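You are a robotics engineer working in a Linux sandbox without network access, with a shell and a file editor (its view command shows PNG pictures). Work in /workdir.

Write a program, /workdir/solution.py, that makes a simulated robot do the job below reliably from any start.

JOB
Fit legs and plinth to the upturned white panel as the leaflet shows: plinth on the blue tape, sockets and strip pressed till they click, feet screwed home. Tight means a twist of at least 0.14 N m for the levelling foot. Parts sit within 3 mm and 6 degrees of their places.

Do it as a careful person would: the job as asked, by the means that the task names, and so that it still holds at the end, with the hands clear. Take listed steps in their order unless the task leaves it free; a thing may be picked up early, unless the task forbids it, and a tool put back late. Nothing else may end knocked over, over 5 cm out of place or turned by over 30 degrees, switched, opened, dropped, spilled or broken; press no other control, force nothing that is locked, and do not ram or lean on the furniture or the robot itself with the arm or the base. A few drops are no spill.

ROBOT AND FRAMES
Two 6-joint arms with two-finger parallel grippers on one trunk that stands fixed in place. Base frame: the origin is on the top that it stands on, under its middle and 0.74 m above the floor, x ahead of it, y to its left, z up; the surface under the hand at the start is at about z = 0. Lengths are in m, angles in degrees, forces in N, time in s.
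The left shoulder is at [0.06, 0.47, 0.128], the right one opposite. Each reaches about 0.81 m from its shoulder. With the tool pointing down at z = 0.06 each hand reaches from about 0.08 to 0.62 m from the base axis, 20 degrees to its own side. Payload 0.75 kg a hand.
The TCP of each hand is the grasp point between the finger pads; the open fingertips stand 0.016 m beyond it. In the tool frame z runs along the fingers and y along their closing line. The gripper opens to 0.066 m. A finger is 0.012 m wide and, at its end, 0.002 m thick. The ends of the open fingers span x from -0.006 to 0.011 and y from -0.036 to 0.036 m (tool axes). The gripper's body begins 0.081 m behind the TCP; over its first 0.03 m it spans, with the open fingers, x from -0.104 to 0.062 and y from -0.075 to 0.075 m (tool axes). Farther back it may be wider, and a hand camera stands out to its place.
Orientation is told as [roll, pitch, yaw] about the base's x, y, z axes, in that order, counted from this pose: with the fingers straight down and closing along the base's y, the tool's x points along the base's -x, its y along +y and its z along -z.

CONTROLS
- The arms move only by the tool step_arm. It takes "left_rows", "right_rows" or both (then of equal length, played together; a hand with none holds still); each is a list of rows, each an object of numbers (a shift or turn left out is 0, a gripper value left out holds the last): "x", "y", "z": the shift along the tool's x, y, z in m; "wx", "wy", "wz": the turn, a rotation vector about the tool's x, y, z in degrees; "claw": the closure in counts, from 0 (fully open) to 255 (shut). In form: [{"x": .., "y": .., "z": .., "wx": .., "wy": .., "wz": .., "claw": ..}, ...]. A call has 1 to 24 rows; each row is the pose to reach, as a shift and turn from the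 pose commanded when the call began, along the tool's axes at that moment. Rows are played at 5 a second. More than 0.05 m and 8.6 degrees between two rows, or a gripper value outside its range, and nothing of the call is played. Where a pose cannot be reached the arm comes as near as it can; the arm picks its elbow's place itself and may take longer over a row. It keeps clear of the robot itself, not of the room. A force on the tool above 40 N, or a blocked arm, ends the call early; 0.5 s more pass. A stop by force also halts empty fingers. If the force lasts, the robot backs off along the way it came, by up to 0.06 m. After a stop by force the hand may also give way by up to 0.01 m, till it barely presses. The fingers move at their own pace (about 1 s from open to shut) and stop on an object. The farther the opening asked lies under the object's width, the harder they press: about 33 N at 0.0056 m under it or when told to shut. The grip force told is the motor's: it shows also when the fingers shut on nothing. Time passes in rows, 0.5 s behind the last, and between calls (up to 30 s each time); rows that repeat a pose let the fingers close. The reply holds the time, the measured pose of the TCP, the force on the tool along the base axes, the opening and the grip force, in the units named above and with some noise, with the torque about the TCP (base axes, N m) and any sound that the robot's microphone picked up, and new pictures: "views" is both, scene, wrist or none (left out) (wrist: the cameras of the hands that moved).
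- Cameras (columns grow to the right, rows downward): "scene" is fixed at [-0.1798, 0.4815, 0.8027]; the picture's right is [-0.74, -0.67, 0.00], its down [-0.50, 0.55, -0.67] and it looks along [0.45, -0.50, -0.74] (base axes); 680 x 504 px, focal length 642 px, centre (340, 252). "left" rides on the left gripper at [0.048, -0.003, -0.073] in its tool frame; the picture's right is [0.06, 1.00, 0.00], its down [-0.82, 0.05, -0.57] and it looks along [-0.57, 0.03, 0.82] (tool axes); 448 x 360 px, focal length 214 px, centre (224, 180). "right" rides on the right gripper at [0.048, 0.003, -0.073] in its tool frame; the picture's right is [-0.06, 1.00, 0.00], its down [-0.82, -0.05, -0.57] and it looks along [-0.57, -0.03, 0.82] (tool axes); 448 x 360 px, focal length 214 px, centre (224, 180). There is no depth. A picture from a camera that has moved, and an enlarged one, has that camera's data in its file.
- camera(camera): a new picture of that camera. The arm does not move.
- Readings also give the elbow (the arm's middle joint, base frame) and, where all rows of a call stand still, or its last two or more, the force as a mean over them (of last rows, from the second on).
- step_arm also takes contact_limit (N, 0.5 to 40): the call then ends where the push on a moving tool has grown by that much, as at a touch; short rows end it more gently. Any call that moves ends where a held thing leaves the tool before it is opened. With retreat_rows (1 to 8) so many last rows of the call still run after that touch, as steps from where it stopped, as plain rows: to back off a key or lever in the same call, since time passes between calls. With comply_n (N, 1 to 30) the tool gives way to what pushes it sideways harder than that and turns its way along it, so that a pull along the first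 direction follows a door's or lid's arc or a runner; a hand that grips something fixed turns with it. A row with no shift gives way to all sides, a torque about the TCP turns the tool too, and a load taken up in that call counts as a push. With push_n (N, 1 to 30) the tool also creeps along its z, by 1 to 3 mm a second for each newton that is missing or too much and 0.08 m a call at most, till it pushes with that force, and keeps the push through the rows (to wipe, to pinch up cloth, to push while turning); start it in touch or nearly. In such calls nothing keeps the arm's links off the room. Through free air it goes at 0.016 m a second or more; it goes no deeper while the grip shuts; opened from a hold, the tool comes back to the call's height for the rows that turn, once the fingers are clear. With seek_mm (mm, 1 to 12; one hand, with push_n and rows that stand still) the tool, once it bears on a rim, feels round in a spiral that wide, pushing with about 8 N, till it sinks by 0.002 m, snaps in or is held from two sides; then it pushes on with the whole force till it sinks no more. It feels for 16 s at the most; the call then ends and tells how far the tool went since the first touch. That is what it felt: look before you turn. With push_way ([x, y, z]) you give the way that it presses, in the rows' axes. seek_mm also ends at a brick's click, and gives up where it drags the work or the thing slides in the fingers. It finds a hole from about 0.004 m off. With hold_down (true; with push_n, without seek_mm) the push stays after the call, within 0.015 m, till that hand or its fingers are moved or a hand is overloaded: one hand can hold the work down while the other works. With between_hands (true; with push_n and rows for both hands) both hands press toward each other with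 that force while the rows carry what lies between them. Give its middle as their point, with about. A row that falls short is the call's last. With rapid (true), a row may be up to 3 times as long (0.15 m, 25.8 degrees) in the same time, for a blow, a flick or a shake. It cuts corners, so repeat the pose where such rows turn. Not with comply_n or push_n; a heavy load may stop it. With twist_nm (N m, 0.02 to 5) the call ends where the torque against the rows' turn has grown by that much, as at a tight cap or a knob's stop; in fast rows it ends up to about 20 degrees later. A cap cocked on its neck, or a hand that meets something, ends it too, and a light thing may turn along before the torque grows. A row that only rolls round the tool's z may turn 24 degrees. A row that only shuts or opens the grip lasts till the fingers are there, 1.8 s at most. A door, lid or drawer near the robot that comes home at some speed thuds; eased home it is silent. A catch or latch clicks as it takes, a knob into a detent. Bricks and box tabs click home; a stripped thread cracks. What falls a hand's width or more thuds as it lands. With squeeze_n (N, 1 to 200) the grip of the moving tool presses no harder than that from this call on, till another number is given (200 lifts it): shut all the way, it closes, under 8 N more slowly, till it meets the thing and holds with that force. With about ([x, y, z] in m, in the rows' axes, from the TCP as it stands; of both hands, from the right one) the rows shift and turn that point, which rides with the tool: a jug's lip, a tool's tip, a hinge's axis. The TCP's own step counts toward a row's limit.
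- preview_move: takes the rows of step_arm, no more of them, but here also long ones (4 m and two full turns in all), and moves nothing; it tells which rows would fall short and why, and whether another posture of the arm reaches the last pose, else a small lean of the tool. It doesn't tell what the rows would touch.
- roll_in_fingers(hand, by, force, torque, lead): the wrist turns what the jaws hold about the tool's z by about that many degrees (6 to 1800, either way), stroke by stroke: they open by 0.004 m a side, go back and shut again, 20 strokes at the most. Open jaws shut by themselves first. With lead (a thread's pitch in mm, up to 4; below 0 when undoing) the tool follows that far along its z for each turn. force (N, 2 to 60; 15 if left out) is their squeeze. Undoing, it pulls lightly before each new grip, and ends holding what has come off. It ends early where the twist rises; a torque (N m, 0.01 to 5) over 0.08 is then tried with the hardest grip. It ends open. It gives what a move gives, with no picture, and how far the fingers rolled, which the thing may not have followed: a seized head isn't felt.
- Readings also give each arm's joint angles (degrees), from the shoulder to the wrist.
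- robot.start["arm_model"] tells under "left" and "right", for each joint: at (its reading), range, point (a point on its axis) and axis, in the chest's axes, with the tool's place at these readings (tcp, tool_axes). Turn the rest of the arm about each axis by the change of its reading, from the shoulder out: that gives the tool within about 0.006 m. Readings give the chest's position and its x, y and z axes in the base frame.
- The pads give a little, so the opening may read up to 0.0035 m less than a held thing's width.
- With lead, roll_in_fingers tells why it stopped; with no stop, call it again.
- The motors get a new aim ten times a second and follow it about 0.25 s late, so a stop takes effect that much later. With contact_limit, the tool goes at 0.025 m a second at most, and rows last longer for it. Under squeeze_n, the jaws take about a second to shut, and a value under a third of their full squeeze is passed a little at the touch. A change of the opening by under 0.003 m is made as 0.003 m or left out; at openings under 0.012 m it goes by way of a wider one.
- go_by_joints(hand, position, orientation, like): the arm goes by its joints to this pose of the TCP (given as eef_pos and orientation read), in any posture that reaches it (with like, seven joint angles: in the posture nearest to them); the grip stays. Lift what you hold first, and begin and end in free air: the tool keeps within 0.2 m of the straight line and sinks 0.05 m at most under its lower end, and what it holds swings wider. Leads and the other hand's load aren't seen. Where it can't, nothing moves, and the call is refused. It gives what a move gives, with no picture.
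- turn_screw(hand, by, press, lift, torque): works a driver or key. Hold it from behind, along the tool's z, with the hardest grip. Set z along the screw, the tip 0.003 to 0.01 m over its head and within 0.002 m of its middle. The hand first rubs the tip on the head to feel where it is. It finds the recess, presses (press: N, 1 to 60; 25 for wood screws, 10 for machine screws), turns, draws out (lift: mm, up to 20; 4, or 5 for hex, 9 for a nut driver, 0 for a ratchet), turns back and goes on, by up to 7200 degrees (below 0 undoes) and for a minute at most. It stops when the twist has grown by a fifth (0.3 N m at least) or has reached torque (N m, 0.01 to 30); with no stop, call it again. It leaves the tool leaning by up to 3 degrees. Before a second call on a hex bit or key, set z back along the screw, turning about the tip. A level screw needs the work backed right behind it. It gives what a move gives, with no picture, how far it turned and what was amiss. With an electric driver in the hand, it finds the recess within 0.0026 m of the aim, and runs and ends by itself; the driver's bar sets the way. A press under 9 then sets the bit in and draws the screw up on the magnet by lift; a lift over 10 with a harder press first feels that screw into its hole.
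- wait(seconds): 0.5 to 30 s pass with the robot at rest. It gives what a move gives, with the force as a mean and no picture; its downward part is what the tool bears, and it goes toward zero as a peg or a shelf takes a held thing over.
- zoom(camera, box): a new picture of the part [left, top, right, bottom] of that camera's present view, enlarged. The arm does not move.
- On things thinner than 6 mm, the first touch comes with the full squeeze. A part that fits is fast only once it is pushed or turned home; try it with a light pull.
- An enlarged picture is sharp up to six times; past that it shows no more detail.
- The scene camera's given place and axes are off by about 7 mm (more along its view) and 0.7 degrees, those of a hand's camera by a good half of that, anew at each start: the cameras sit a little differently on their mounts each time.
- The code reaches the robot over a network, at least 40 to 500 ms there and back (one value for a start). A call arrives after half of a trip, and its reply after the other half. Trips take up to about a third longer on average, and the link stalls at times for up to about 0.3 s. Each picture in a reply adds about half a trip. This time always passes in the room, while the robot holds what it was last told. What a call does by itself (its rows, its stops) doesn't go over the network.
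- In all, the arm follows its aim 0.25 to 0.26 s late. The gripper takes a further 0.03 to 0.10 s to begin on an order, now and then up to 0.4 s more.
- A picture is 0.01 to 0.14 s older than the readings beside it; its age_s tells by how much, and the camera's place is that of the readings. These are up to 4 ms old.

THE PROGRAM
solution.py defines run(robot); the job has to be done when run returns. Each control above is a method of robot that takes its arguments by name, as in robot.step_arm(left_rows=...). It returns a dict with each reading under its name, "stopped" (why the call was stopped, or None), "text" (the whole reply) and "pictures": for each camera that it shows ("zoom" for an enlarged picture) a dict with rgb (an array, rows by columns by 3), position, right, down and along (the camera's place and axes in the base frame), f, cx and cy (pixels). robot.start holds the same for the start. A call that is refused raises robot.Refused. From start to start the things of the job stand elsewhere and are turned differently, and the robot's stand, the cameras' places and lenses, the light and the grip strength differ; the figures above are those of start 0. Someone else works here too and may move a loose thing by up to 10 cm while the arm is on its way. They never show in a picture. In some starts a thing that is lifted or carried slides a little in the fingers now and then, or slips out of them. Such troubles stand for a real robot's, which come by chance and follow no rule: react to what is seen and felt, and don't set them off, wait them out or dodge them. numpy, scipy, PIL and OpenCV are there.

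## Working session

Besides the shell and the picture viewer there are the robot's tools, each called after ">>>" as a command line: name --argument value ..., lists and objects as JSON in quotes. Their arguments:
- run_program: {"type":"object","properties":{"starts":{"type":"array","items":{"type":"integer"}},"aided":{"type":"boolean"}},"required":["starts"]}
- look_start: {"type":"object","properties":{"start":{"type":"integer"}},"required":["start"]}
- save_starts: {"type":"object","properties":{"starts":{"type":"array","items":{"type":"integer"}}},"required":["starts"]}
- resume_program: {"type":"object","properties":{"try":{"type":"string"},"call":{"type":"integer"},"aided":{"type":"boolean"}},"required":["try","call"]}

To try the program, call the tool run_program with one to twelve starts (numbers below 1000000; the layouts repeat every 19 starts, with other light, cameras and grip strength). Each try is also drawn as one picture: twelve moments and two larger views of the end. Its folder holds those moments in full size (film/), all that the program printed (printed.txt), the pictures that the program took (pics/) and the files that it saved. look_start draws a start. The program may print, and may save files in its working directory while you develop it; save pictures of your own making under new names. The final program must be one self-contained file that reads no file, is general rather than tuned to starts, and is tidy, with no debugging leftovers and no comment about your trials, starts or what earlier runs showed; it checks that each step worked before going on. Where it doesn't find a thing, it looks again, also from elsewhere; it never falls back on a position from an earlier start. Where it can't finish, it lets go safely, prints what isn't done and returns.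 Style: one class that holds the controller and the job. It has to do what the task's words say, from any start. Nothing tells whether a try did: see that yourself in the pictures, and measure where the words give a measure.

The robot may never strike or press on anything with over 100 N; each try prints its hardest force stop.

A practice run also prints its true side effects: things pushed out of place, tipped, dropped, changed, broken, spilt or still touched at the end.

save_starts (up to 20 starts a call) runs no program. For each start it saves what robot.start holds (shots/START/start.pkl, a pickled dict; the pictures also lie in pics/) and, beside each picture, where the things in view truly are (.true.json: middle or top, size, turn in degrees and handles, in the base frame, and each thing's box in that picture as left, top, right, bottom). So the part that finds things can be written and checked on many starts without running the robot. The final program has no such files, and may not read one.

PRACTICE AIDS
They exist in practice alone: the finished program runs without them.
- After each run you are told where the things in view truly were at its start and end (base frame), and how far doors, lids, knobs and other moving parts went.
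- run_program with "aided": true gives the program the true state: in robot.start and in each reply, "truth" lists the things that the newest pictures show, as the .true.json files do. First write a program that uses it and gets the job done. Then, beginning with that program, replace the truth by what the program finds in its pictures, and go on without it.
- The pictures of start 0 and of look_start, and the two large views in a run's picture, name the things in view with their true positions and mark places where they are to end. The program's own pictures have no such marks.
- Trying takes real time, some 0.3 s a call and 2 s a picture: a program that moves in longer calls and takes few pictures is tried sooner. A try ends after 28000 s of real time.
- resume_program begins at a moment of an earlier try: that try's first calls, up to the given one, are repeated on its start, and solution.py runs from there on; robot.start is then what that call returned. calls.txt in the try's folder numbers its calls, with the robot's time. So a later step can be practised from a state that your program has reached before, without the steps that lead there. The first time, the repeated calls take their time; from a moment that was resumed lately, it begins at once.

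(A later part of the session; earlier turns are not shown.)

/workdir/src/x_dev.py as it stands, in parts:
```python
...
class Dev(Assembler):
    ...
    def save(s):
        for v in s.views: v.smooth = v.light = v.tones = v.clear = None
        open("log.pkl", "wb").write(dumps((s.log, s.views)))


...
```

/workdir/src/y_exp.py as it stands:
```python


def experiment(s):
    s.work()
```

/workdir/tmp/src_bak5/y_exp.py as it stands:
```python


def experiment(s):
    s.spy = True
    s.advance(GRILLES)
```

```bash
cd /workdir && sed -n 680,1010p solution.py
```

```text
# ---------------------------------------------------------------- arms

JOINTS = [0, 1, 3, 4, 5, 6]
FLIP = np.diag([-1.0, 1.0, -1.0])
FLANGE = rot(1, np.pi / 2)
STIFFNESS = np.array([43, 250, 227, 10, 37, 13])


def make_arm(start, name):
    """Link lengths of an arm from its given model; the left arm's joints are mirrored."""
    model = start["arm_model"][name]
    points, at = np.array(model["point"]), np.radians(model["at"])
    mirror, upper = model["axis"][0][2], points[3] - points[1]
    return Record(
        name=name, side=np.sign(points[1, 1]), signs=np.array([mirror, 1, 1, mirror, 1, mirror]),
        shoulder=points[1] + start["chest position"][2] * UP, upper=np.linalg.norm(upper),
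        bend=np.arctan2(upper @ rot(2, mirror * at[0])[:, 0], upper[2]) - at[1],
        fore=np.linalg.norm(points[5] - points[3]), hand=np.linalg.norm(model["tcp"] - points[5]),
        limits=np.radians(model["range"])[JOINTS], offset=np.zeros(6), base=np.eye(4),
        errors=np.zeros(18), lead=np.zeros((2, 6)), aim=None, load=None, grasp=None)


def forward(arm, q):
    """Tool poses for joint angles."""
    q = np.moveaxis(np.asarray(q), -1, 0)
    waist = rot(2, q[0])
    forearm = waist @ rot(1, q[1] + q[2] - np.pi / 2)
    R = forearm @ rot(0, q[3]) @ rot(1, q[4]) @ rot(0, q[5]) @ FLANGE
    return pose(arm.shoulder + arm.upper * (waist @ rot(1, q[1] + arm.bend))[..., 2]
                + arm.fore * forearm[..., 0] + arm.hand * R[..., 2], R)


def inverse(arm, T):
    """Joint angles, elbow up, for tool poses; NaN where they are out of reach."""
    wrist = T[..., :3, 3] - arm.hand * T[..., :3, 2] - arm.shoulder
    reach = np.linalg.norm(wrist, axis=-1)
    cosine = (reach ** 2 - arm.upper ** 2 - arm.fore ** 2) / (2 * arm.upper * arm.fore)
    elbow = np.arccos(np.where(np.abs(cosine) <= 1, cosine, np.nan))
    q1, q3 = np.arctan2(wrist[..., 1], wrist[..., 0]), elbow + arm.bend
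    q2 = (np.arccos(wrist[..., 2] / reach) - arm.bend
          - np.arctan2(arm.fore * np.sin(elbow), arm.upper + arm.fore * np.cos(elbow)))
    forearm = rot(2, q1) @ rot(1, q2 + q3 - np.pi / 2)
    W = np.swapaxes(forearm, -1, -2) @ T[..., :3, :3] @ FLANGE.T
    return np.stack([q1, q2, q3, np.arctan2(W[..., 1, 0], -W[..., 2, 0]),
                     np.arccos(np.clip(W[..., 0, 0], -1, 1)),
                     np.arctan2(W[..., 0, 1], W[..., 0, 2])], -1)


def tool_at(arm, q):
    """Where the tool truly is at these joint readings."""
    return arm.base @ forward(arm, q + arm.offset)


def joints_for(arm, T):
    """The joint readings at which the tool is truly at T."""
    return inverse(arm, inv(arm.base) @ T) - arm.offset


def jacobian(arm, q):
    """Tool shift and turn, in base axes, for each radian of each joint."""
    T, nudged = forward(arm, q), forward(arm, q + 1e-5 * np.eye(6))
    turns = Rotation.from_matrix(nudged[:, :3, :3] @ T[:3, :3].T).as_rotvec()
    return np.c_[nudged[:, :3, 3] - T[:3, 3], turns].T / 1e-5


def friction(arm, q):
    """How far each joint hangs past its aim, and the half width of its dead band."""
    out = np.linalg.norm(forward(arm, q)[..., :2, 3] - arm.shoulder[:2], axis=-1)[..., None]
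    sag = np.array([0, 0, 0.3, 0, 0.03, 0]) + out * [0, 2.8, 0, 0, 0, 0]
    band = np.array([0.18, 0.45, 0.4, 0.2, 0.33, 0.1]) + out * [0, 1.4, 0, 0, 0, 0]
    return sag * DEG, band * DEG


def tool_pose(position, yaw=0.0, pitch=0.0, roll=0.0):
    """A downward tool whose camera looks toward yaw, leaned forward and sideways (degrees)."""
    return pose(position, rot(2, yaw * DEG) @ rot(1, -pitch * DEG) @ rot(0, roll * DEG) @ FLIP)


def rest_pose(arm):
    return tool_pose((0.26, 0.47 * arm.side, 0.27))


SURVEY = [(0.17, 0.30, 0.27, 0, 0, 0), (0.35, 0.30, 0.27, 0, 0, 0), (0.34, 0.42, 0.28, -90, 0, 0),
          (0.33, 0.27, 0.28, -90, 0, 0), (0.30, 0.08, 0.24, -90, 0, 0), (0.28, 0.04, 0.22, 0, 0, 0),
          (0.29, 0.06, 0.16, -40, 20, 0), (0.30, 0.02, 0.17, 20, -10, -25), (0.36, 0.08, 0.17, 90, 0, 0),
          (0.34, 0.06, 0.17, 180, 0, 20), (0.24, 0.20, 0.24, 170, 0, 0), (0.33, 0.26, 0.28, 90, 0, 0),
          (0.34, 0.39, 0.30, 90, 0, 0)]


# ---------------------------------------------------------------- grasps and clearance

FULL_OPENING = 66 * MM
PLAY, LIFT = 12 * MM, 30 * MM
DETOUR_COST, PATIENCE = 5, 12
PINCH = np.array([3.3, 0, 9]) * MM
MAP_LOW, MAP_CELL, MAP_SHAPE = np.array([-0.3, -0.9]), 2 * MM, (600, 900)
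MARGINS = (1.2, 6, 12, 22)


def skin(block, step):
    """Points on a convex block's surface, about step apart."""
    hull, points = ConvexHull(block), []
    for corners in hull.points[hull.simplices]:
        n = int(np.ptp(corners, axis=0).max() / step) + 1
        points += [np.array([i, j, n - i - j]) @ corners / n for i in range(n + 1) for j in range(n + 1 - i)]
    points = np.array(points)
    return np.vstack([block, points[np.unique(np.rint(points / step), axis=0, return_index=True)[1]]])


def hand_points():
    """The shut hand's surface in tool axes, and which way each point goes as it opens."""
    tip = np.vstack([box((-1.7, 8.3), (0, 1.5), (16,)), box((-9.5, 12.5), (2, 10), (-4,))])
    fingers = np.vstack([skin(tip * MM, 5 * MM)] + [skin(block, 14 * MM) for block in finger_blocks(0)[1::2]])
    body = [box((-22, 22), (-40, 40), (-78, -56)), box((-24, 24), (-78, 78), (-95, -72)),
            box((40, 66), (-22, 22), (-110, -75)), box((-113, -24), (-30, 30), (-135, -105))]
    body = np.vstack([skin(block * MM, 18 * MM) for block in body])
    return (np.vstack([fingers, fingers * [1, -1, 1], body]),
            np.repeat([0.5, -0.5, 0], [len(fingers), len(fingers), len(body)])[:, None] * [0, 1, 0])


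HAND, HAND_SLIDE = hand_points()


def add_grasps(kind, holds, pinch=PINCH):
    """Tool poses in the part's frame, all round each hold: (pinch point, closing axis, width, cost)."""
    grasps = []
    for point, axis, width, cost in holds:
        for side, angle in product((1, -1), np.arange(0, 360, 7.5)):
            closing = side * unit(np.array(axis, float))
            across = np.array([1.0, 0, 0]) if axis[2] else np.cross(closing, -UP)
            R = np.c_[across, closing, np.cross(across, closing)] @ rot(1, angle * DEG)
            T = pose(np.array(point) * MM, R) @ pose(-pinch)
            points = apply(T, HAND + HAND_SLIDE * (width + 8) * MM)
            if all((points @ P[:, :3].T + P[:, 3]).max(1).min() > 1.5 * MM for P in kind.planes):
                grasps.append((T, width * MM, cost))
    kind.grasps, kind.widths, kind.grasp_costs = (np.array(column) for column in zip(*grasps))
    kind.skin = skin(kind.corners, 12 * MM)


X, Y = (1, 0, 0), (0, 1, 0)
add_grasps(SOCKET, [((0, 0, 18), X, 36, 0), ((0, 0, 18), Y, 36, 0.5)])
add_grasps(LEG, [((0, 0, z), axis, 24, cost) for axis in (X, Y) for z, cost in ((60, 0), (38, 1.5), (15, 1))])
add_grasps(COLLAR, [((0, 0, 11), X, 36, 0)])
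add_grasps(FOOT, [((0, 0, 11), rot(2, yaw * DEG)[0], 42, 0) for yaw in range(0, 180, 30)], 9 * MM * UP)
add_grasps(PLINTH, [((0, 0, 26), Y, 16, 0)] + [((x, 0, 72), Y, 16, 6) for x in (-62, 62)])
add_grasps(GRILLE, [((0, 0, 36), Y, 17, 0), ((0, 0, 9), Y, 17, 2)])
add_grasps(STRIP, [((0, 0, 9), Y, 21, 0)])


def height_maps(things):
    """The room's height over each cell, grown by each of the margins."""
    heights = np.zeros(MAP_SHAPE, np.float32)
    for thing in things:
        corners = (apply(thing.T, thing.kind.corners)[:, :2] - MAP_LOW) / MAP_CELL
        low, high = np.clip([corners.min(0), corners.max(0) + 2], 0, MAP_SHAPE).astype(int)
        patch = np.s_[low[0]:high[0], low[1]:high[1]]
        spots = np.moveaxis(np.mgrid[patch], 0, -1) * MAP_CELL + MAP_LOW
        heights[patch] = np.maximum(heights[patch], top_height(thing.kind, thing.T, spots))
    sizes = [2 * int(np.ceil(margin * MM / MAP_CELL)) + 1 for margin in MARGINS]
    return np.array([cv2.dilate(heights, cv2.getStructuringElement(cv2.MORPH_ELLIPSE, (size, size)))
                     + margin * MM for size, margin in zip(sizes, MARGINS)])


def headroom(heights, points):
    """How far points lie above a height map."""
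    i, j = np.moveaxis(np.rint((points[..., :2] - MAP_LOW) / MAP_CELL).astype(int), -1, 0)
    return points[..., 2] - heights[i.clip(0, MAP_SHAPE[0] - 1), j.clip(0, MAP_SHAPE[1] - 1)]


def strain(arm, q, margin=4):
    """A cost for postures near a limit or near full stretch; inf within the margin (degrees) of them."""
    room = np.minimum(q - arm.limits[:, 0], arm.limits[:, 1] - q).min(-1) / DEG
    bent = (q[..., 2] - arm.bend) / DEG
    cost = (0.3 * (q[..., 5] / np.pi) ** 2 + 0.3 * (q[..., 3] / (45 * DEG)) ** 2
            + np.maximum(0, 1 - room / 15) + 2 * np.maximum(0, 1 - bent / 35) ** 2)
    return np.where((room > margin) & (bent > 3 * margin), cost, np.inf)


def grasp_costs(arm, kind, poses, lift, maps):
    """How awkward each grasp is on a part at each pose, from which it has to rise by lift."""
    tools = poses[:, None] @ kind.grasps
    lean = np.arccos(np.clip(-tools[..., 2, 2], -1, 1)) / DEG
    costs = np.full(lean.shape, np.inf)
    i, j = np.nonzero(lean < 56)
    tools = tools[i, j]
    cost = (lean[i, j] / 22) ** 2 + (tools[:, 2, 1] / 0.3) ** 2 + np.max(
        [strain(arm, joints_for(arm, T)) for T in (tools, lifted(tools, lift), backed(tools, 40 * MM))], 0)
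    for k in np.array_split(np.flatnonzero(np.isfinite(cost)), len(i) // 2000 + 1):
        points = apply(tools[k], HAND + HAND_SLIDE * (kind.widths[j[k]] + PLAY)[:, None, None])
        upper = points[:, HAND[:, 2] < -20 * MM]
        blocked = (headroom(maps[0], points).min(1) < 0) | (headroom(maps[1], upper).min(1) < 0)
        rear = apply(backed(tools[k], 40 * MM), HAND[HAND[:, 0] < -100 * MM])
        tight = (1.0 * (headroom(maps[2], upper).min(1) < 0) + 0.4 * (headroom(maps[3], upper).min(1) < 0)
                 + 0.7 * (headroom(maps[1], points).min(1) < -6 * MM) + 3.0 * (headroom(maps[2], rear).min(1) < 0))
        costs[i[k], j[k]] = np.where(blocked, np.inf, cost[k] + tight)
    return costs + kind.grasp_costs / 2


class Assembler:
    """The controller of both arms, and the job."""

    def __init__(self, robot):
        self.robot, self.troubles = robot, (RuntimeError, ValueError, LookupError, cv2.error, robot.Refused)
        self.arms = {name: make_arm(robot.start, name) for name in ("left", "right")}
        self.read(robot.start)
        for name, arm in self.arms.items():
            picture = robot.start["pictures"][name]
            axes = Rotation.from_matrix(np.c_[picture["right"], picture["down"], picture["along"]])
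            camera = pose(picture["position"], axes.as_matrix())
            arm.given_mount = arm.mount = inv(forward(arm, arm.q)) @ camera
        self.panel, self.furniture, self.parts, self.bare_spots = None, [], [], None
        self.reply, self.clicked, self.unsure, self.surveys, self.setbacks = robot.start, False, True, 0, 0

    def read(self, reply):
        """Takes each arm's joint angles from a reply, sharpened by its tool pose."""
        weights = np.array([8, 8, 8, 1, 1, 1.0])
        for name, arm in self.arms.items():
            q = np.radians(reply[name + "_joint angles"])[JOINTS] * arm.signs
            turn = Rotation.from_euler("xyz", reply[name + "_orientation"], degrees=True)
            T, J = forward(arm, q), jacobian(arm, q) * weights[:, None]
            miss = np.r_[reply[name + "_eef_pos"] - T[:3, 3],
                         Rotation.from_matrix(turn.as_matrix() @ FLIP @ T[:3, :3].T).as_rotvec()]
            arm.q = q + np.linalg.solve(J.T @ J + np.eye(6), J.T @ (weights * miss))
            arm.width, arm.force = reply[name + "_grip_width"], np.array(reply[name + "_contact_force"])

    def call(self, control, **arguments):
        """Uses a control, and returns why it was stopped, if it was."""
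        self.reply = getattr(self.robot, control)(**arguments)
        if "left_eef_pos" in self.reply:
            self.read(self.reply)
        self.clicked |= any(sound in line for line in self.reply["text"].splitlines()
                            if line.startswith("heard") for sound in ("snap", "click"))
        return self.reply.get("stopped")

    # ------------------------------------------------------------ moving

    def jump(self, arm, q):
        """Goes to joint angles outright, after which the pose that rows count from is known."""
        arm.aim = q - friction(arm, q)[0]
        T = forward(arm, arm.aim)
        angles = Rotation.from_matrix(T[:3, :3] @ FLIP).as_euler("xyz", degrees=True)
        self.call("go_by_joints", hand=arm.name, position=T[:3, 3].tolist(), orientation=angles.tolist(),
                  like=np.insert(arm.aim * arm.signs / DEG, 2, 0).tolist())

    def play(self, arm, aims, opening=None, **options):
        """Plays joint aims as rows, halving the steps that are too long for one."""
        claw = {} if opening is None else {"claw": 255 * float(np.clip(1 - opening / FULL_OPENING, 0, 1))}
        aims = list(aims)
        while aims:
            start, last, rows = forward(arm, arm.aim), np.zeros(6), []
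            while aims and len(rows) < 24 and np.linalg.norm(last[3:]) < 150:
                row = (diff(start, forward(arm, aims[0])) / [1, 1, 1, DEG, DEG, DEG]).round(7)
                turn = 8.4 if row[:5].any() or last[:5].any() else 23
                if np.linalg.norm((row - last)[:3]) > 0.048 or np.linalg.norm((row - last)[3:]) > turn:
                    aims.insert(0, (arm.aim + aims[0]) / 2)
                else:
                    arm.aim, last = aims.pop(0), row
                    rows.append(dict(zip(("x", "y", "z", "wx", "wy", "wz"), row.tolist()), **claw))
            stop = self.call("step_arm", **{arm.name + "_rows": rows}, **options)
            short = "out of reach" in self.reply["text"]
            if stop or short:
                self.jump(arm, arm.q)
            if short:
                raise RuntimeError("the %s arm falls short of a pose" % arm.name)
            if arm.load and arm.width < arm.grip - 4 * MM:
                self.forget(arm.load)
                part, arm.load = arm.load, None
                raise RuntimeError("the %s slipped out of the fingers" % part.kind.name)
            if stop:
                return stop
        return None

    def follow(self, arm, path, opening=None, **options):
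        """Moves through joint angles, leading each joint by its friction, and then lets it rest."""
        path = np.array(path)
        sag, band = friction(arm, path)
        lead = band * np.clip(np.diff(np.vstack([arm.q, path]), axis=0) * len(path) / (0.2 * DEG), -1, 1)
        aims = path - sag + lead
        return self.play(arm, [*aims, aims[-1], aims[-1] - lead[-1]], opening, **options)

    def tool(self, arm):
        return tool_at(arm, arm.q)

    def glide(self, arm, goal, opening=None, pace=12 * MM, **options):
        """Moves the tool in a straight line, slowing toward its end."""
        start = self.tool(arm)
        step = diff(start, goal)
        count = int(max(np.linalg.norm(step[:3]) / pace, np.linalg.norm(step[3:]) / (6 * DEG)) * 1.5) + 1
        shares = 1 - np.linspace(1, 0, count + 1)[1:] ** 1.5
        path = joints_for(arm, np.array([bump(start, share * step) for share in shares]))
        if not np.isfinite(path).all() or np.abs(np.diff(np.vstack([arm.q, path]), axis=0)).max() > 1:
            raise RuntimeError("a pose is out of the %s arm's reach" % arm.name)
        return self.follow(arm, path, opening, **options)

    def align(self, arm, goal, point, tolerance, reach=0.02, sinking=False):
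        """Nudges the tool till a point on it, and things within reach of that, are on their goal.

        Every joint that moves scatters a little while the others stick, so as few as possible move.
        If sinking, the point is kept a little above its goal, and the shoulder's turn that follows is reckoned in.
        """
        weights = np.array([1, 1, 1 if sinking else 0.5, 0.04, 0.04, reach])
        free = [1] if sinking else []
        choices = [list(joints) for n in range(1, 5)
                   for joints in combinations(sorted(set(range(6)) - set(free)), n)]
        for attempt in range(9):
            now = self.tool(arm) @ pose(point)
            error = weights * np.kron(np.eye(2), now[:3, :3]).dot(diff(now, goal @ pose(point)))
            J = jacobian(arm, arm.q + arm.offset)
            J[:3] += np.cross(J[3:].T, now[:3, :3] @ point).T
            J *= weights[:, None]

            def outcome(joints):
                turns = np.linalg.lstsq(J[:, joints + free], error, rcond=None)[0]
                left = ((error - J[:, joints + free] @ turns) ** 2).sum()
                return left + ((J[:, joints] * 0.05 * DEG) ** 2).sum(), joints, turns[:len(joints)]

            miss = np.sqrt(outcome([])[0])
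            if miss < (tolerance * (1 + 0.1 * attempt) + 2.5 * (attempt == 8)) * MM:
                return
            if attempt < 8:
                _, joints, turns = min(map(outcome, choices), key=lambda result: result[0])
                gap = J[2, joints] @ turns - error[2]
                if sinking and gap < 2 * MM:
                    self.sink(arm, gap - 4 * MM)
                self.nudge(arm, joints, turns)
                if sinking and gap > 16 * MM:
                    self.sink(arm, gap - 10 * MM)
        raise RuntimeError("the %s hand does not get to its place" % arm.name)
```

```bash
cd /workdir && ls runs/036_start71/pics/*.png | xargs -n1 basename | sort -n | awk -F_ '$1>=505' | tr '\n' ' '; python3 - <<'E'
from PIL import Image, ImageDraw
import glob,os,re
fs=sorted(glob.glob('runs/036_start71/pics/*_right.png'),key=lambda f:int(os.path.basename(f).split('_')[0]))
n=lambda f:int(os.path.basename(f).split('_')[0])
want=[f for f in fs if n(f) in (531,539,591,597,599,610,1044,1048,1465,1468,1526,1530,1536,1567,1610,1612)]
W=Image.new('RGB',(448*4,360*((len(want)+3)//4)))
for i,f in enumerate(want):
    im=Image.open(f).convert('RGB'); ImageDraw.Draw(im).text((4,4),os.path.basename(f),fill='red'); W.paste(im,(448*(i%4),360*(i//4)))
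W.save('tmp/b.png')
E
```

```text
512_left.png 515_right.png 521_right.png 524_right.png 531_right.png 539_right.png 544_left.png 546_left.png 548_left.png 551_left.png 553_left.png 555_left.png 558_left.png 562_left.png 564_left.png 567_right.png 569_right.png 571_right.png 574_right.png 576_right.png 578_right.png 581_right.png 585_right.png 587_right.png 591_right.png 597_right.png 599_right.png 610_right.png 1001_left.png 1003_left.png 1005_left.png 1007_left.png 1009_left.png 1011_left.png 1014_left.png 1019_left.png 1021_left.png 1024_right.png 1026_right.png 1028_right.png 1030_right.png 1032_right.png 1034_right.png 1037_right.png 1042_right.png 1044_right.png 1048_right.png 1423_left.png 1425_left.png 1427_left.png 1429_left.png 1431_left.png 1433_left.png 1436_left.png 1440_left.png 1443_left.png 1446_right.png 1448_right.png 1450_right.png 1452_right.png 1454_right.png 1456_right.png 1459_right.png 1463_right.png 1465_right.png 1468_right.png 1486_left.png 1488_left.png 1490_left.png 1492_left.png 1494_left.png 1496_left.png 1499_left.png 1502_left.png 1504_left.png 1507_right.png 1509_right.png 1511_right.png 1513_right.png 1515_right.png 1517_right.png 1520_right.png 1524_right.png 1526_right.png 1530_right.png 1536_right.png 1546_left.png 1555_left.png 1557_left.png 1567_right.png 1610_right.png 1612_right.png 1620_right.png 1631_right.png 1635_left.png 1637_left.png 1643_left.png 1649_left.png 1651_left.png 1659_left.png 1664_left.png 1666_left.png 1669_left.png 1675_left.png 1686_left.png 1689_left.png 1691_left.png 1693_left.png 1695_left.png 1697_left.png 1699_left.png 1702_left.png 1706_left.png 1708_left.png 1711_right.png 1713_right.png 1715_right.png 1717_right.png 1719_right.png 1721_right.png 1724_right.png 1728_right.png 1730_right.png 
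```

View /workdir/tmp/b.png

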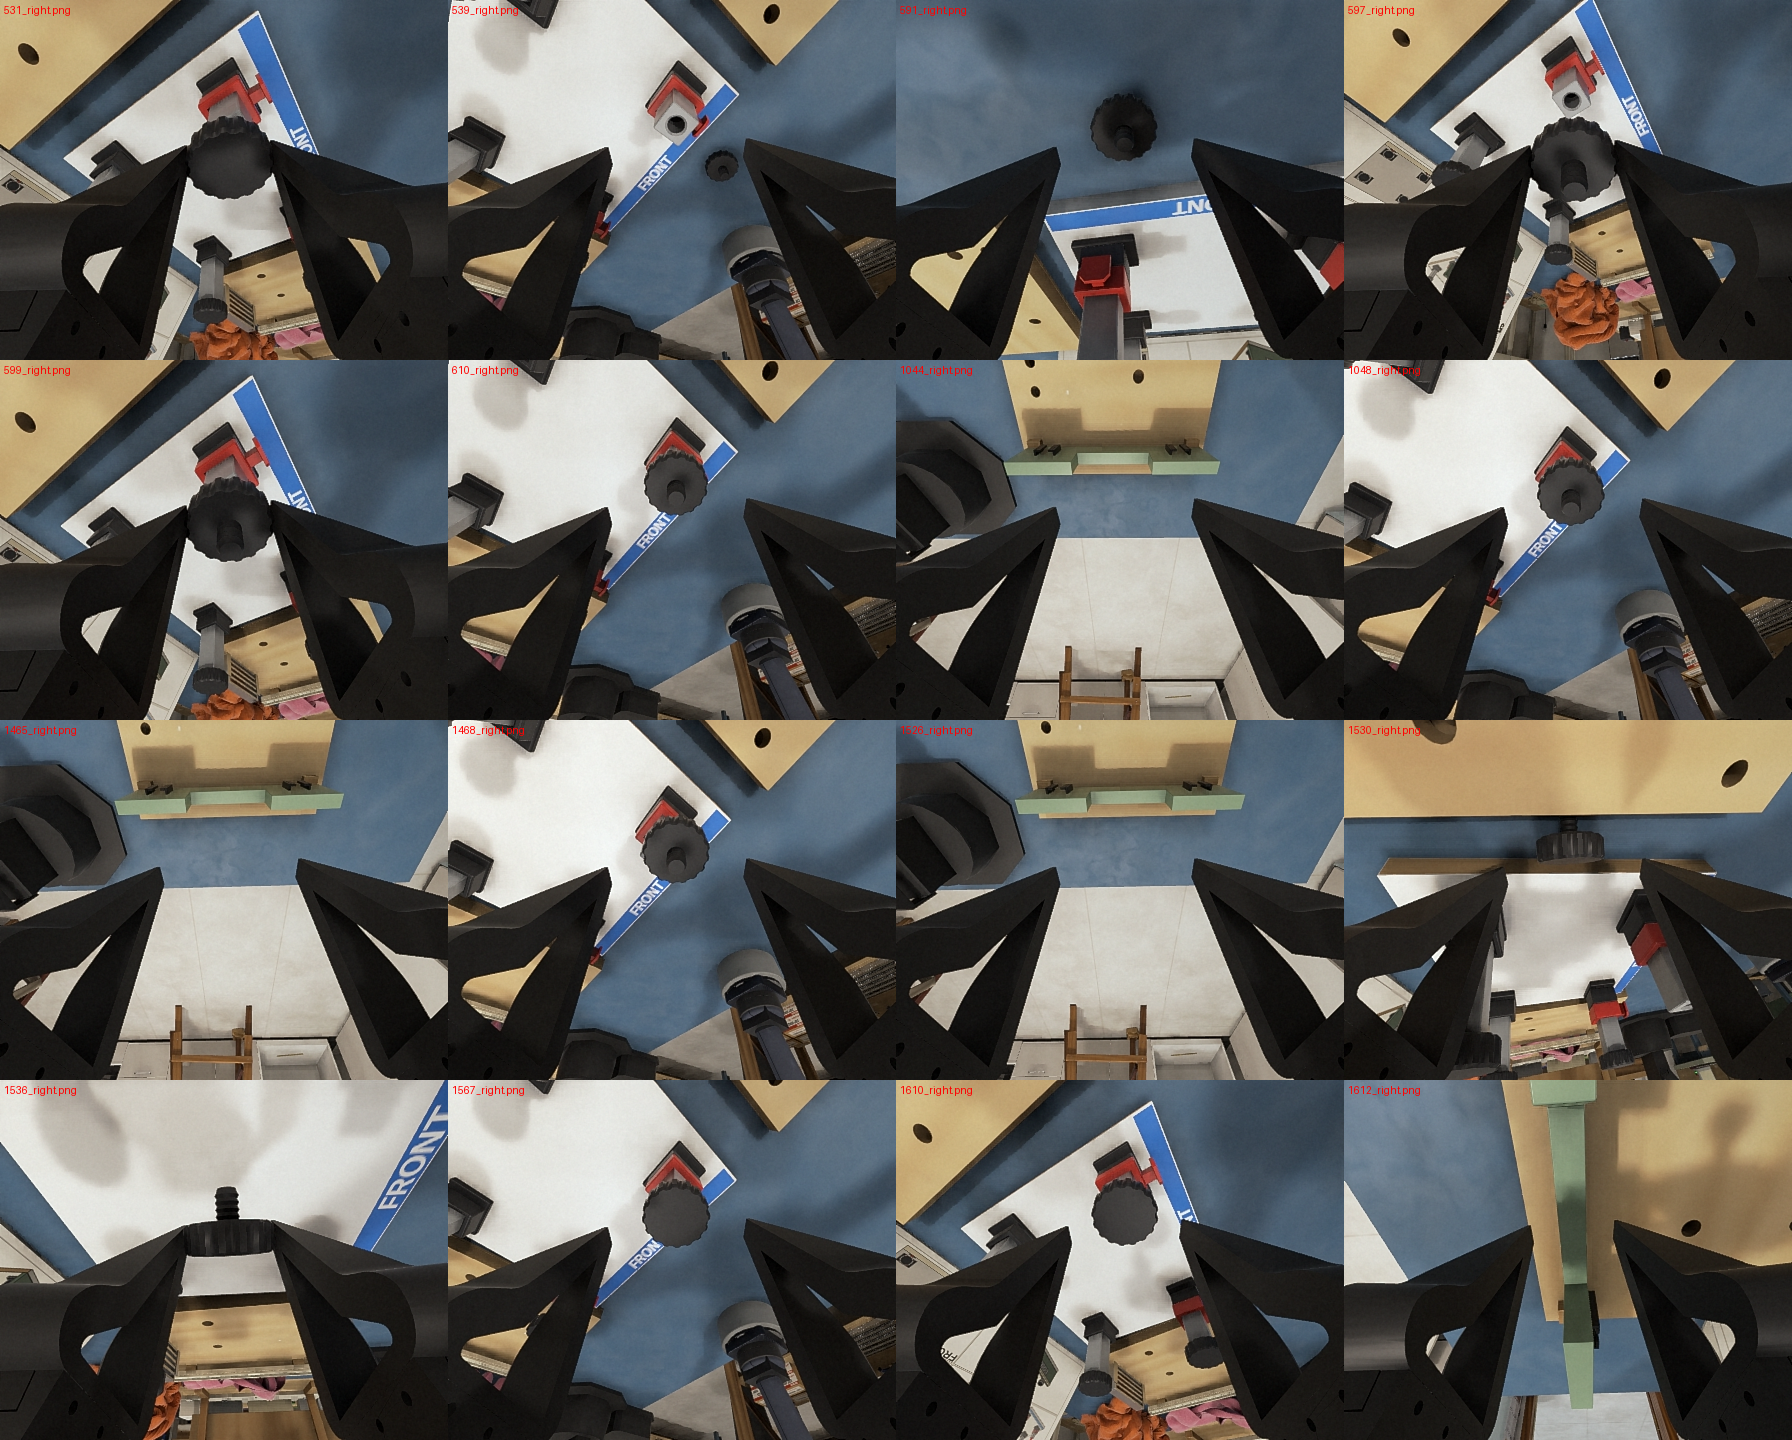

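```bash
cd /workdir && cat fin.py | head -40; cat mk.py; ls; sed -n 1010,1330p solution.py
```

```text
import glob
s=''.join(open(f).read() for f in sorted(glob.glob('/workdir/src/[a-f]_*.py')))
s=''.join(l for l in s.splitlines(True) if not l.rstrip().endswith('#DEV'))
s+='\n\ndef run(robot):\n    Assembler(robot).work()\n'
compile(s,'s','exec'); open('/workdir/tmp/final.py','w').write(s)
import sys,glob,base64,zlib
s=''.join(open(f).read() for f in sorted(glob.glob('/workdir/src/[a-f]_*.py')))
s+=open('/workdir/src/x_dev.py').read()+open('/workdir/src/y_exp.py').read()
if len(sys.argv)>1: s+='\nSTATE=%r\n'%base64.b64encode(zlib.compress(open(sys.argv[1],'rb').read())).decode()
open('/workdir/solution.py','w').write(s); compile(s,'s','exec')
fin.py
mk.py
pics
runs
shots
solution.py
src
start0
tmp

    def nudge(self, arm, joints, turns):
        """Turns some joints a little, and learns from that how far they must be led."""
        start, (sag, band), way = arm.q, friction(arm, arm.q), (turns > 0).astype(int)
        rest = start - sag
        rest[joints] += turns
        push = rest.copy()
        push[joints] += np.sign(turns) * (band[joints] + arm.lead[way, joints])
        self.play(arm, [push, push, rest])
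        gone = (arm.q - start)[joints] * np.sign(turns)
        change = np.clip(0.4 * (np.abs(turns) - gone), -0.1 * DEG, 0.1 * DEG) + 0.04 * DEG * (gone < 0.03 * DEG)
        arm.lead[way, joints] = np.clip(arm.lead[way, joints] + change, -0.8 * DEG, 0.8 * DEG)

    def sink(self, arm, distance):
        """Lowers the tool by the shoulder alone, on an arc from which it cannot stray."""
        start, (sag, band), shoulder = arm.q, friction(arm, arm.q), np.eye(6)[1]
        turn = -distance / jacobian(arm, start)[2, 1]
        aims = [start - sag + shoulder * (np.sign(turn) * (band + 0.2 * DEG) + share * turn)
                for share in np.r_[np.linspace(0, 1, 2 + int(min(abs(distance) / (2 * MM), 5))), 1, 1]]
        return self.play(arm, aims + [start - sag + shoulder * turn])

    def route(self, arm, goal, heights):
        """Joint angles along a way that clears a height map: up, across, and down again."""
        if arm.load:
            points = np.vstack([HAND + HAND_SLIDE * arm.width, apply(inv(arm.grasp), arm.load.kind.skin)])
        else:
            points = HAND + HAND_SLIDE * FULL_OPENING

        def line(a, b):
            step = diff(forward(arm, a), forward(arm, b))
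            count = max(np.linalg.norm(step[:3]) / 0.01, np.abs(b - a).max() / (2 * DEG))
            return np.linspace(a, b, int(count) + 2)

        def clear(a, b):
            return headroom(heights, apply(tool_at(arm, line(a, b)), points)).min() > 0

        def rises(q):
            swung = [q - np.eye(6)[1] * angle * DEG for angle in (0, 2, 4, 7, 10, 14, 19, 25)]
            straight = [joints_for(arm, lifted(tool_at(arm, q), height)) for height in (0.03, 0.06, 0.09, 0.13)]
            aslant = [joints_for(arm, pose(rot(2, angle * DEG) @ (aside, 0, 0.015)) @ tool_at(arm, q))
                      for aside in (0.02, 0.035) for angle in range(0, 360, 45)]
            straight, aslant = ([up for up in some if np.isfinite(strain(arm, up, 2))] for some in (straight, aslant))
            return [up for up in swung + straight if clear(up, up)] or [up for up in aslant if clear(up, up)]

        def length(way):
            return sum(np.abs((b - a) * [2, 4, 2, 1, 1, 0.7]).max() for a, b in zip(way, way[1:]))

        rng = np.random.default_rng(0)
        vias = [joints_for(arm, tool_pose(rng.uniform((0.15, -0.4, 0.18), (0.4, 0.4, 0.33)),
                                          rng.uniform(-180, 180))) for _ in range(80)]
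        vias = [q for q in vias if np.isfinite(strain(arm, q))]
        ends = list(product(rises(arm.q), rises(goal)))
        ways = sorted(([arm.q, a, b, goal] for a, b in ends), key=length)
        ways += sorted(([arm.q, a, via, b, goal] for a, b in ends[::3] for via in vias), key=length)[:300]
        for way in ways:
            if all(clear(a, b) for a, b in zip(way[1:-2], way[2:-1])):
                fine = np.vstack([line(a, b)[1:] for a, b in zip(way, way[1:]) if (a != b).any()])
                return [*fine[3:-4:4], *fine[-4::2][:2], goal]
        return None

    def travel(self, arm, *goals, opening=None, above=0.0):
        """Takes a hand to the first tool pose that it has a clear way to, or above it by the shoulder's swing.

        Where it can, it keeps higher than any part stands, since one may have been moved.
        """
        maps = self.maps(arm.load)
        targets = [q - np.eye(6)[1] * above / abs(jacobian(arm, q)[2, 1])
                   for q in joints_for(arm, np.array(goals)) if np.isfinite(strain(arm, q, 1))]
        paths = (self.route(arm, target, heights)
                 for target, heights in product(targets, (np.maximum(maps[3], 0.115), maps[3], maps[2])))
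        path = next(filter(None, paths), None)
        if not path:
            raise RuntimeError("the %s arm has no clear way" % arm.name)
        if self.follow(arm, path, opening):
            raise RuntimeError("the %s arm was stopped on its way" % arm.name)

    def park(self, arm):
        """Takes a hand out of the other's way, high over its own side."""
        if not self.furniture:
            self.jump(arm, inverse(arm, rest_pose(arm)))
        elif np.linalg.norm(diff(self.tool(arm), rest_pose(arm))[:3]) > 0.03:
            self.travel(arm, rest_pose(arm))

    def make_way_for(self, arm):
        self.park(next(other for other in self.arms.values() if other is not arm))

    def maps(self, without=None):
        things = self.furniture + [part for part in self.parts if part is not without]
        return height_maps(things + [make_part(PANEL, self.panel)])

    # ------------------------------------------------------------ pictures and calibration

    def make_view(self, arm, picture):
        axes = Rotation.from_matrix(np.c_[picture["right"], picture["down"], picture["along"]])
        camera = pose(picture["position"], axes.as_matrix())
        view = Record(arm=arm, q=inverse(arm, camera @ inv(arm.given_mount)), width=arm.width,
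                      f=picture["f"], centre=np.array([picture["cx"], picture["cy"]]) - 0.5)
        develop(view, picture["rgb"])
        self.pose_view(view)
        view.clear = finger_mask(view)
        return view

    @staticmethod
    def pose_view(view):
        view.tool = tool_at(view.arm, view.q)
        view.T = view.tool @ view.arm.mount

    def find_fingers(self, arm, views):
        """Places the camera on the hand by the fingers, which are dark in all its pictures."""
        still = Record(**vars(views[0]))
        still.T, still.clear = arm.given_mount, np.ones_like(still.clear)
        still.light = np.percentile([view.light for view in views], 70, axis=0).astype(np.float32)
        outline, light = finger_outline(still.width), np.log(still.light.max(2) + 0.02) / 2
        points, normals = outline.edges[:, :3], outline.edges[:, 6:9]

        def contrast(poses):
            outside, inside = (sample(light, project(still, apply(poses, points + d * normals))[0])
                               for d in (1.2 * MM, -1.2 * MM))
            return np.clip(outside - inside, -0.6, 0.6).sum(1)

        shifts = pose(np.array(list(product(np.arange(-15, 15.1, 1.25), repeat=3))) * MM)
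        shift = shifts[np.concatenate([contrast(some) for some in np.array_split(shifts, 16)]).argmax()]
        found = fit([still], outline, shift, spread(3, 0.3), (1.5, 1, 0.7))
        arm.mount = arm.seen_mount = inv(found.T) @ arm.given_mount
        for view in views:
            self.pose_view(view)
            view.clear = finger_mask(view)
        arm.colours = colour_scale(views)

    def find_panel(self, views):
        """The panel's rough pose, and its edges in each picture that shows it well."""
        poses = pose((0.32, 0, PANEL_TOP)) @ planar_steps(0.15, 0.015, range(0, 180, 8))
        rough = poses[sum(whiteness(view, poses) for view in views).argmax()]
        poses = rough @ planar_steps(0.048, 0.006, range(-10, 11, 2))
        poses = np.vstack([lifted(poses, height * MM) for height in (0, 12, -12, 24, -24)])
        turn = pose((0, 18 * MM, 0), rot(2, np.pi))
        sightings = ([], [])
        for view in views:
            scores = whiteness(view, poses)
            if scores.max() > 30:
                for found, T in zip(sightings, (poses[scores.argmax()], poses[scores.argmax()] @ turn)):
                    found.append((view, best_fit([view], PANEL, T, np.diag(spread(8, 2) ** 2), (8, 6, 4, 3, 2), (), 4)))
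        best = int(np.argmax([sum(f.support * f.seen for _, f in found) for found in sightings]))
        return (rough, rough @ turn)[best], [find_edges(view, PANEL, found.T, 2 * MM, ())
                                            for view, found in sightings[best] if found.support > 0.5]

    def adjust(self, views, matches, blur):
        """Joint offsets, camera mounts, arm bases and the panel's pose that best explain the matched edges."""
        panel, arms = self.panel, list(self.arms.values())
        scale = np.r_[np.full(6, 2 * DEG), spread(0.7, 0.4), spread(3, 0.4)]

        def misses(x):
            self.panel = bump(panel, np.r_[x[:2] * MM, 0, 0, 0, x[2] * DEG])
            for arm, own in zip(arms, x[3:].reshape(2, -1) * scale):
                arm.errors, arm.offset, arm.mount = own, own[:6], bump(arm.seen_mount, own[6:12])
                arm.base = bump(pose(arm.shoulder), own[12:]) @ pose(-arm.shoulder)
            result = [x[3:]]
            for view in views:
                self.pose_view(view)
            for m in filter(None, matches):
                pixels = project(m.view, apply(self.panel, m.points))[0]
                miss = ((m.found - pixels) * m.across).sum(1) / blur
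                result.append(0.3 * np.sign(miss) * np.sqrt(m.weight * np.log1p(miss ** 2)))
            return np.concatenate(result)

        now = np.concatenate([np.zeros(3)] + [arm.errors / scale for arm in arms])
        misses(least_squares(misses, now, max_nfev=12).x)

    def calibrate(self, views):
        """Works out from the pictures of the panel where the hands truly are."""
        for arm in self.arms.values():
            arm.errors, arm.offset, arm.base = np.zeros(18), np.zeros(6), np.eye(4)
            self.find_fingers(arm, [view for view in views if view.arm is arm])
        for _ in range(3):
            self.panel, matches = self.find_panel(views)
            for blur in (8, 2):
                self.adjust(views, matches, blur)
            sighted = min(sum(m.view.arm is arm for m in matches if m) for arm in self.arms.values())
            if sighted > 5:
                break
        if sighted < 3:
            raise RuntimeError("the panel was not found")
        for reach in (3, 1.5):
            self.adjust(views, [find_edges(view, PANEL, self.panel, reach * MM, ()) for view in views], reach / 2)
        if fit(views, PANEL, self.panel, spread(1, 0.2), (1.5,)).support < 0.45:
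            raise RuntimeError("the pictures of the panel do not agree")

    # ------------------------------------------------------------ finding the parts

    def look(self, arm):
        """A new picture from a hand's camera."""
        self.call("camera", camera=arm.name)
        return self.make_view(arm, self.reply["pictures"][arm.name])

    def survey(self):
        """Pictures of the whole table from both hands, each time from other places."""
        scatter = min(self.surveys, 1) * np.array([0.02, 0.02, 0, 12, 0, 0])
        rng, views = np.random.default_rng(self.surveys), []
        self.surveys += 1
        for arm in self.arms.values():
            self.park(arm)
        for arm in self.arms.values():
            for x, y, z, yaw, pitch, roll in SURVEY + scatter * rng.uniform(-1, 1, np.shape(SURVEY)):
                goal = tool_pose((x, y * arm.side, z), yaw * arm.side, pitch, roll * arm.side)
                if not self.furniture and np.isfinite(strain(arm, inverse(arm, goal), 0)):
                    self.jump(arm, inverse(arm, goal))
                    self.call("wait", seconds=0.5)
                    views.append(self.look(arm))
                elif self.furniture and z > 0.2 and np.isfinite(strain(arm, joints_for(arm, goal))):
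                    self.travel(arm, goal, opening=FULL_OPENING)
                    views.append(self.look(arm))
            self.park(arm)
        return views

    def find_room(self, grid):
        """Notes what stands on the table for good, and where the table is bare."""
        self.furniture = find_furniture(grid, self.panel) + self.robot_body()
        bare = cv2.erode(np.uint8(grid.votes["table"][0] > 20), np.ones((19, 19)))
        self.bare_spots = grid.cells[::5, ::5][bare[::5, ::5] > 0]

    def track_panel(self, views):
        """Finds the panel anew, which may have been pushed along the table."""
        def measure(T):
            others = [(part.kind, T @ inv(self.panel) @ part.T) for part in self.parts
                      if part.slot and part.kind is not SOCKET]
            return fit(views, self.assembly(), T, spread((5, 5, 0.5), (0.1, 0.1, 2)), (6, 4, 2.5, 1.5), others)

        poses = self.panel @ planar_steps(0.12, 0.008, range(-30, 31, 4))
        rough = poses[sum(whiteness(view, poses) for view in views).argmax()]
        found = max(measure(self.panel), measure(rough), key=lambda found: found.support)
        if found.support < 0.4:
            raise RuntimeError("the panel was not found")
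        self.shift_panel(found.T)

    def take_stock(self, slots):
        """Finds the panel and all loose parts, which may also be lying in one of the slots."""
        views = self.survey()
        if self.furniture:
            self.track_panel(views)
        else:
            self.calibrate(views)
        grid = gather(views)
        if not self.furniture:
            self.find_room(grid)
        hints = [part for part in self.parts if not part.slot]
        hints += [make_part(slot.kind, lifted(self.panel @ slot.place, THREAD * (slot.kind is FOOT))) for slot in slots]
        self.parts = [part for part in self.parts if part.slot]
        for kind in KINDS:
            self.search(views, grid, kind, [hint for hint in hints if hint.kind is kind])

    def forget(self, part):
        self.parts = [other for other in self.parts if other is not part]

    def at_slot(self, part):
        """The vacant slot of its kind in or over which a loose part stands, if any."""
        return self.near_slot(part, self.vacant(next(step for step in STEPS if step[0].kind is part.kind)), 0.1)

    def has_room(self, part):
        """Whether a loose part can be where it seems: at a slot of its kind, or clear of all that is built."""
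        built = [make_part(PANEL, self.panel)] + [other for other in self.parts if other.slot]
        return self.at_slot(part) or not any(overlap(part, other) for other in built)

    def search(self, views, grid, kind, hints):
        """Adds the missing parts of a kind that the pictures show, at the hints or anywhere else."""
        missing = kind.count - sum(part.kind is kind for part in self.parts)
        if missing == 0:
            return
        free, floor = grid.seen > 0.05, top_height(PANEL, self.panel, grid.cells).clip(0)
        for thing in self.furniture:
            if thing.kind.corners[:, 2].max() > 2 * TRAY_TOP:
                free &= np.isinf(top_height(thing.kind, thing.T, grid.cells, 12 * MM))
            else:
                floor = np.maximum(floor, top_height(thing.kind, thing.T, grid.cells))
        guesses = (make_part(kind, T) for T in propose(grid, kind, free, floor))
        guesses = (guess for guess in guesses
                   if self.has_room(guess) and not any(overlap(guess, part) for part in self.parts))
        others = [(part.kind, part.T) for part in self.parts]
        found = [examine(views, kind, guess.T, others) for guess in [*hints, *islice(guesses, 10 + 6 * missing)]]
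        for _ in range(missing):
            taken = [part for part in self.parts if part.kind is kind or not part.slot]
            found = sorted((part for part in found if not any(overlap(part, other) for other in taken)),
                           key=lambda part: -part.merit)
            rivals = [part for part in found if part is found[0] or overlap(part, found[0])][:3]
            polished = list(filter(self.has_room, (polish(views, part, others) for part in rivals)))
            if all(part.merit < GOOD_FIT for part in polished):
                rivals = [part for part in found if not overlap(part, found[0])][:3]
                polished += filter(self.has_room, (polish(views, part, others) for part in rivals))
            best = best_part(polished)
            if best and best.merit > (0.6 if self.at_slot(best) else 0.45):
                self.parts.append(best)
            else:
                found = found[1:]

    def robot_body(self):
        """The trunk's pole and the arms' shoulders."""
        blocks = [lathe([(62, 0), (62, 600)], (20, 0), 8)]
        blocks += [lathe([(105, 0), (95, 170), (60, 220)], arm.shoulder[:2] / MM) for arm in self.arms.values()]
        return [make_part(solid([block], step=999), np.eye(4)) for block in blocks]

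    # ------------------------------------------------------------ planning

    def near_slot(self, part, slots, height):
        """The slot in which a loose part stands, or over which it stands by less than height."""
        for slot in slots:
            offset = inv(self.panel @ slot.place) @ part.T
            if np.linalg.norm(offset[:2, 3]) < 0.3 * part.kind.radius and -5 * MM < offset[2, 3] < height \
                    and offset[2, 2] > 0.9:
                return slot
        return None

    def stopovers(self, kind, maps):
        """Resting poses on free, flat spots where a part can be set down to be taken anew."""
        on_panel = apply(self.panel, box(range(-100, 101, 20), range(-100, 101, 20), (0,)) * MM)
        spots = np.vstack([on_panel, np.c_[self.bare_spots, 0 * self.bare_spots[:, 0]]])
        spots = spots[np.abs(headroom(maps[3], spots) + MARGINS[3] * MM) < MM]
        chosen = []
        for spot in spots[np.argsort(np.linalg.norm((spots - self.panel[:3, 3]) * [1, 1, 0], axis=1))]:
            if len(chosen) < 16 and all(np.linalg.norm(spot - other) > 0.035 for other in chosen):
                chosen.append(spot)
        yaw, poses = np.arctan2(self.panel[1, 0], self.panel[0, 0]), []
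        for rest in kind.rests:
```

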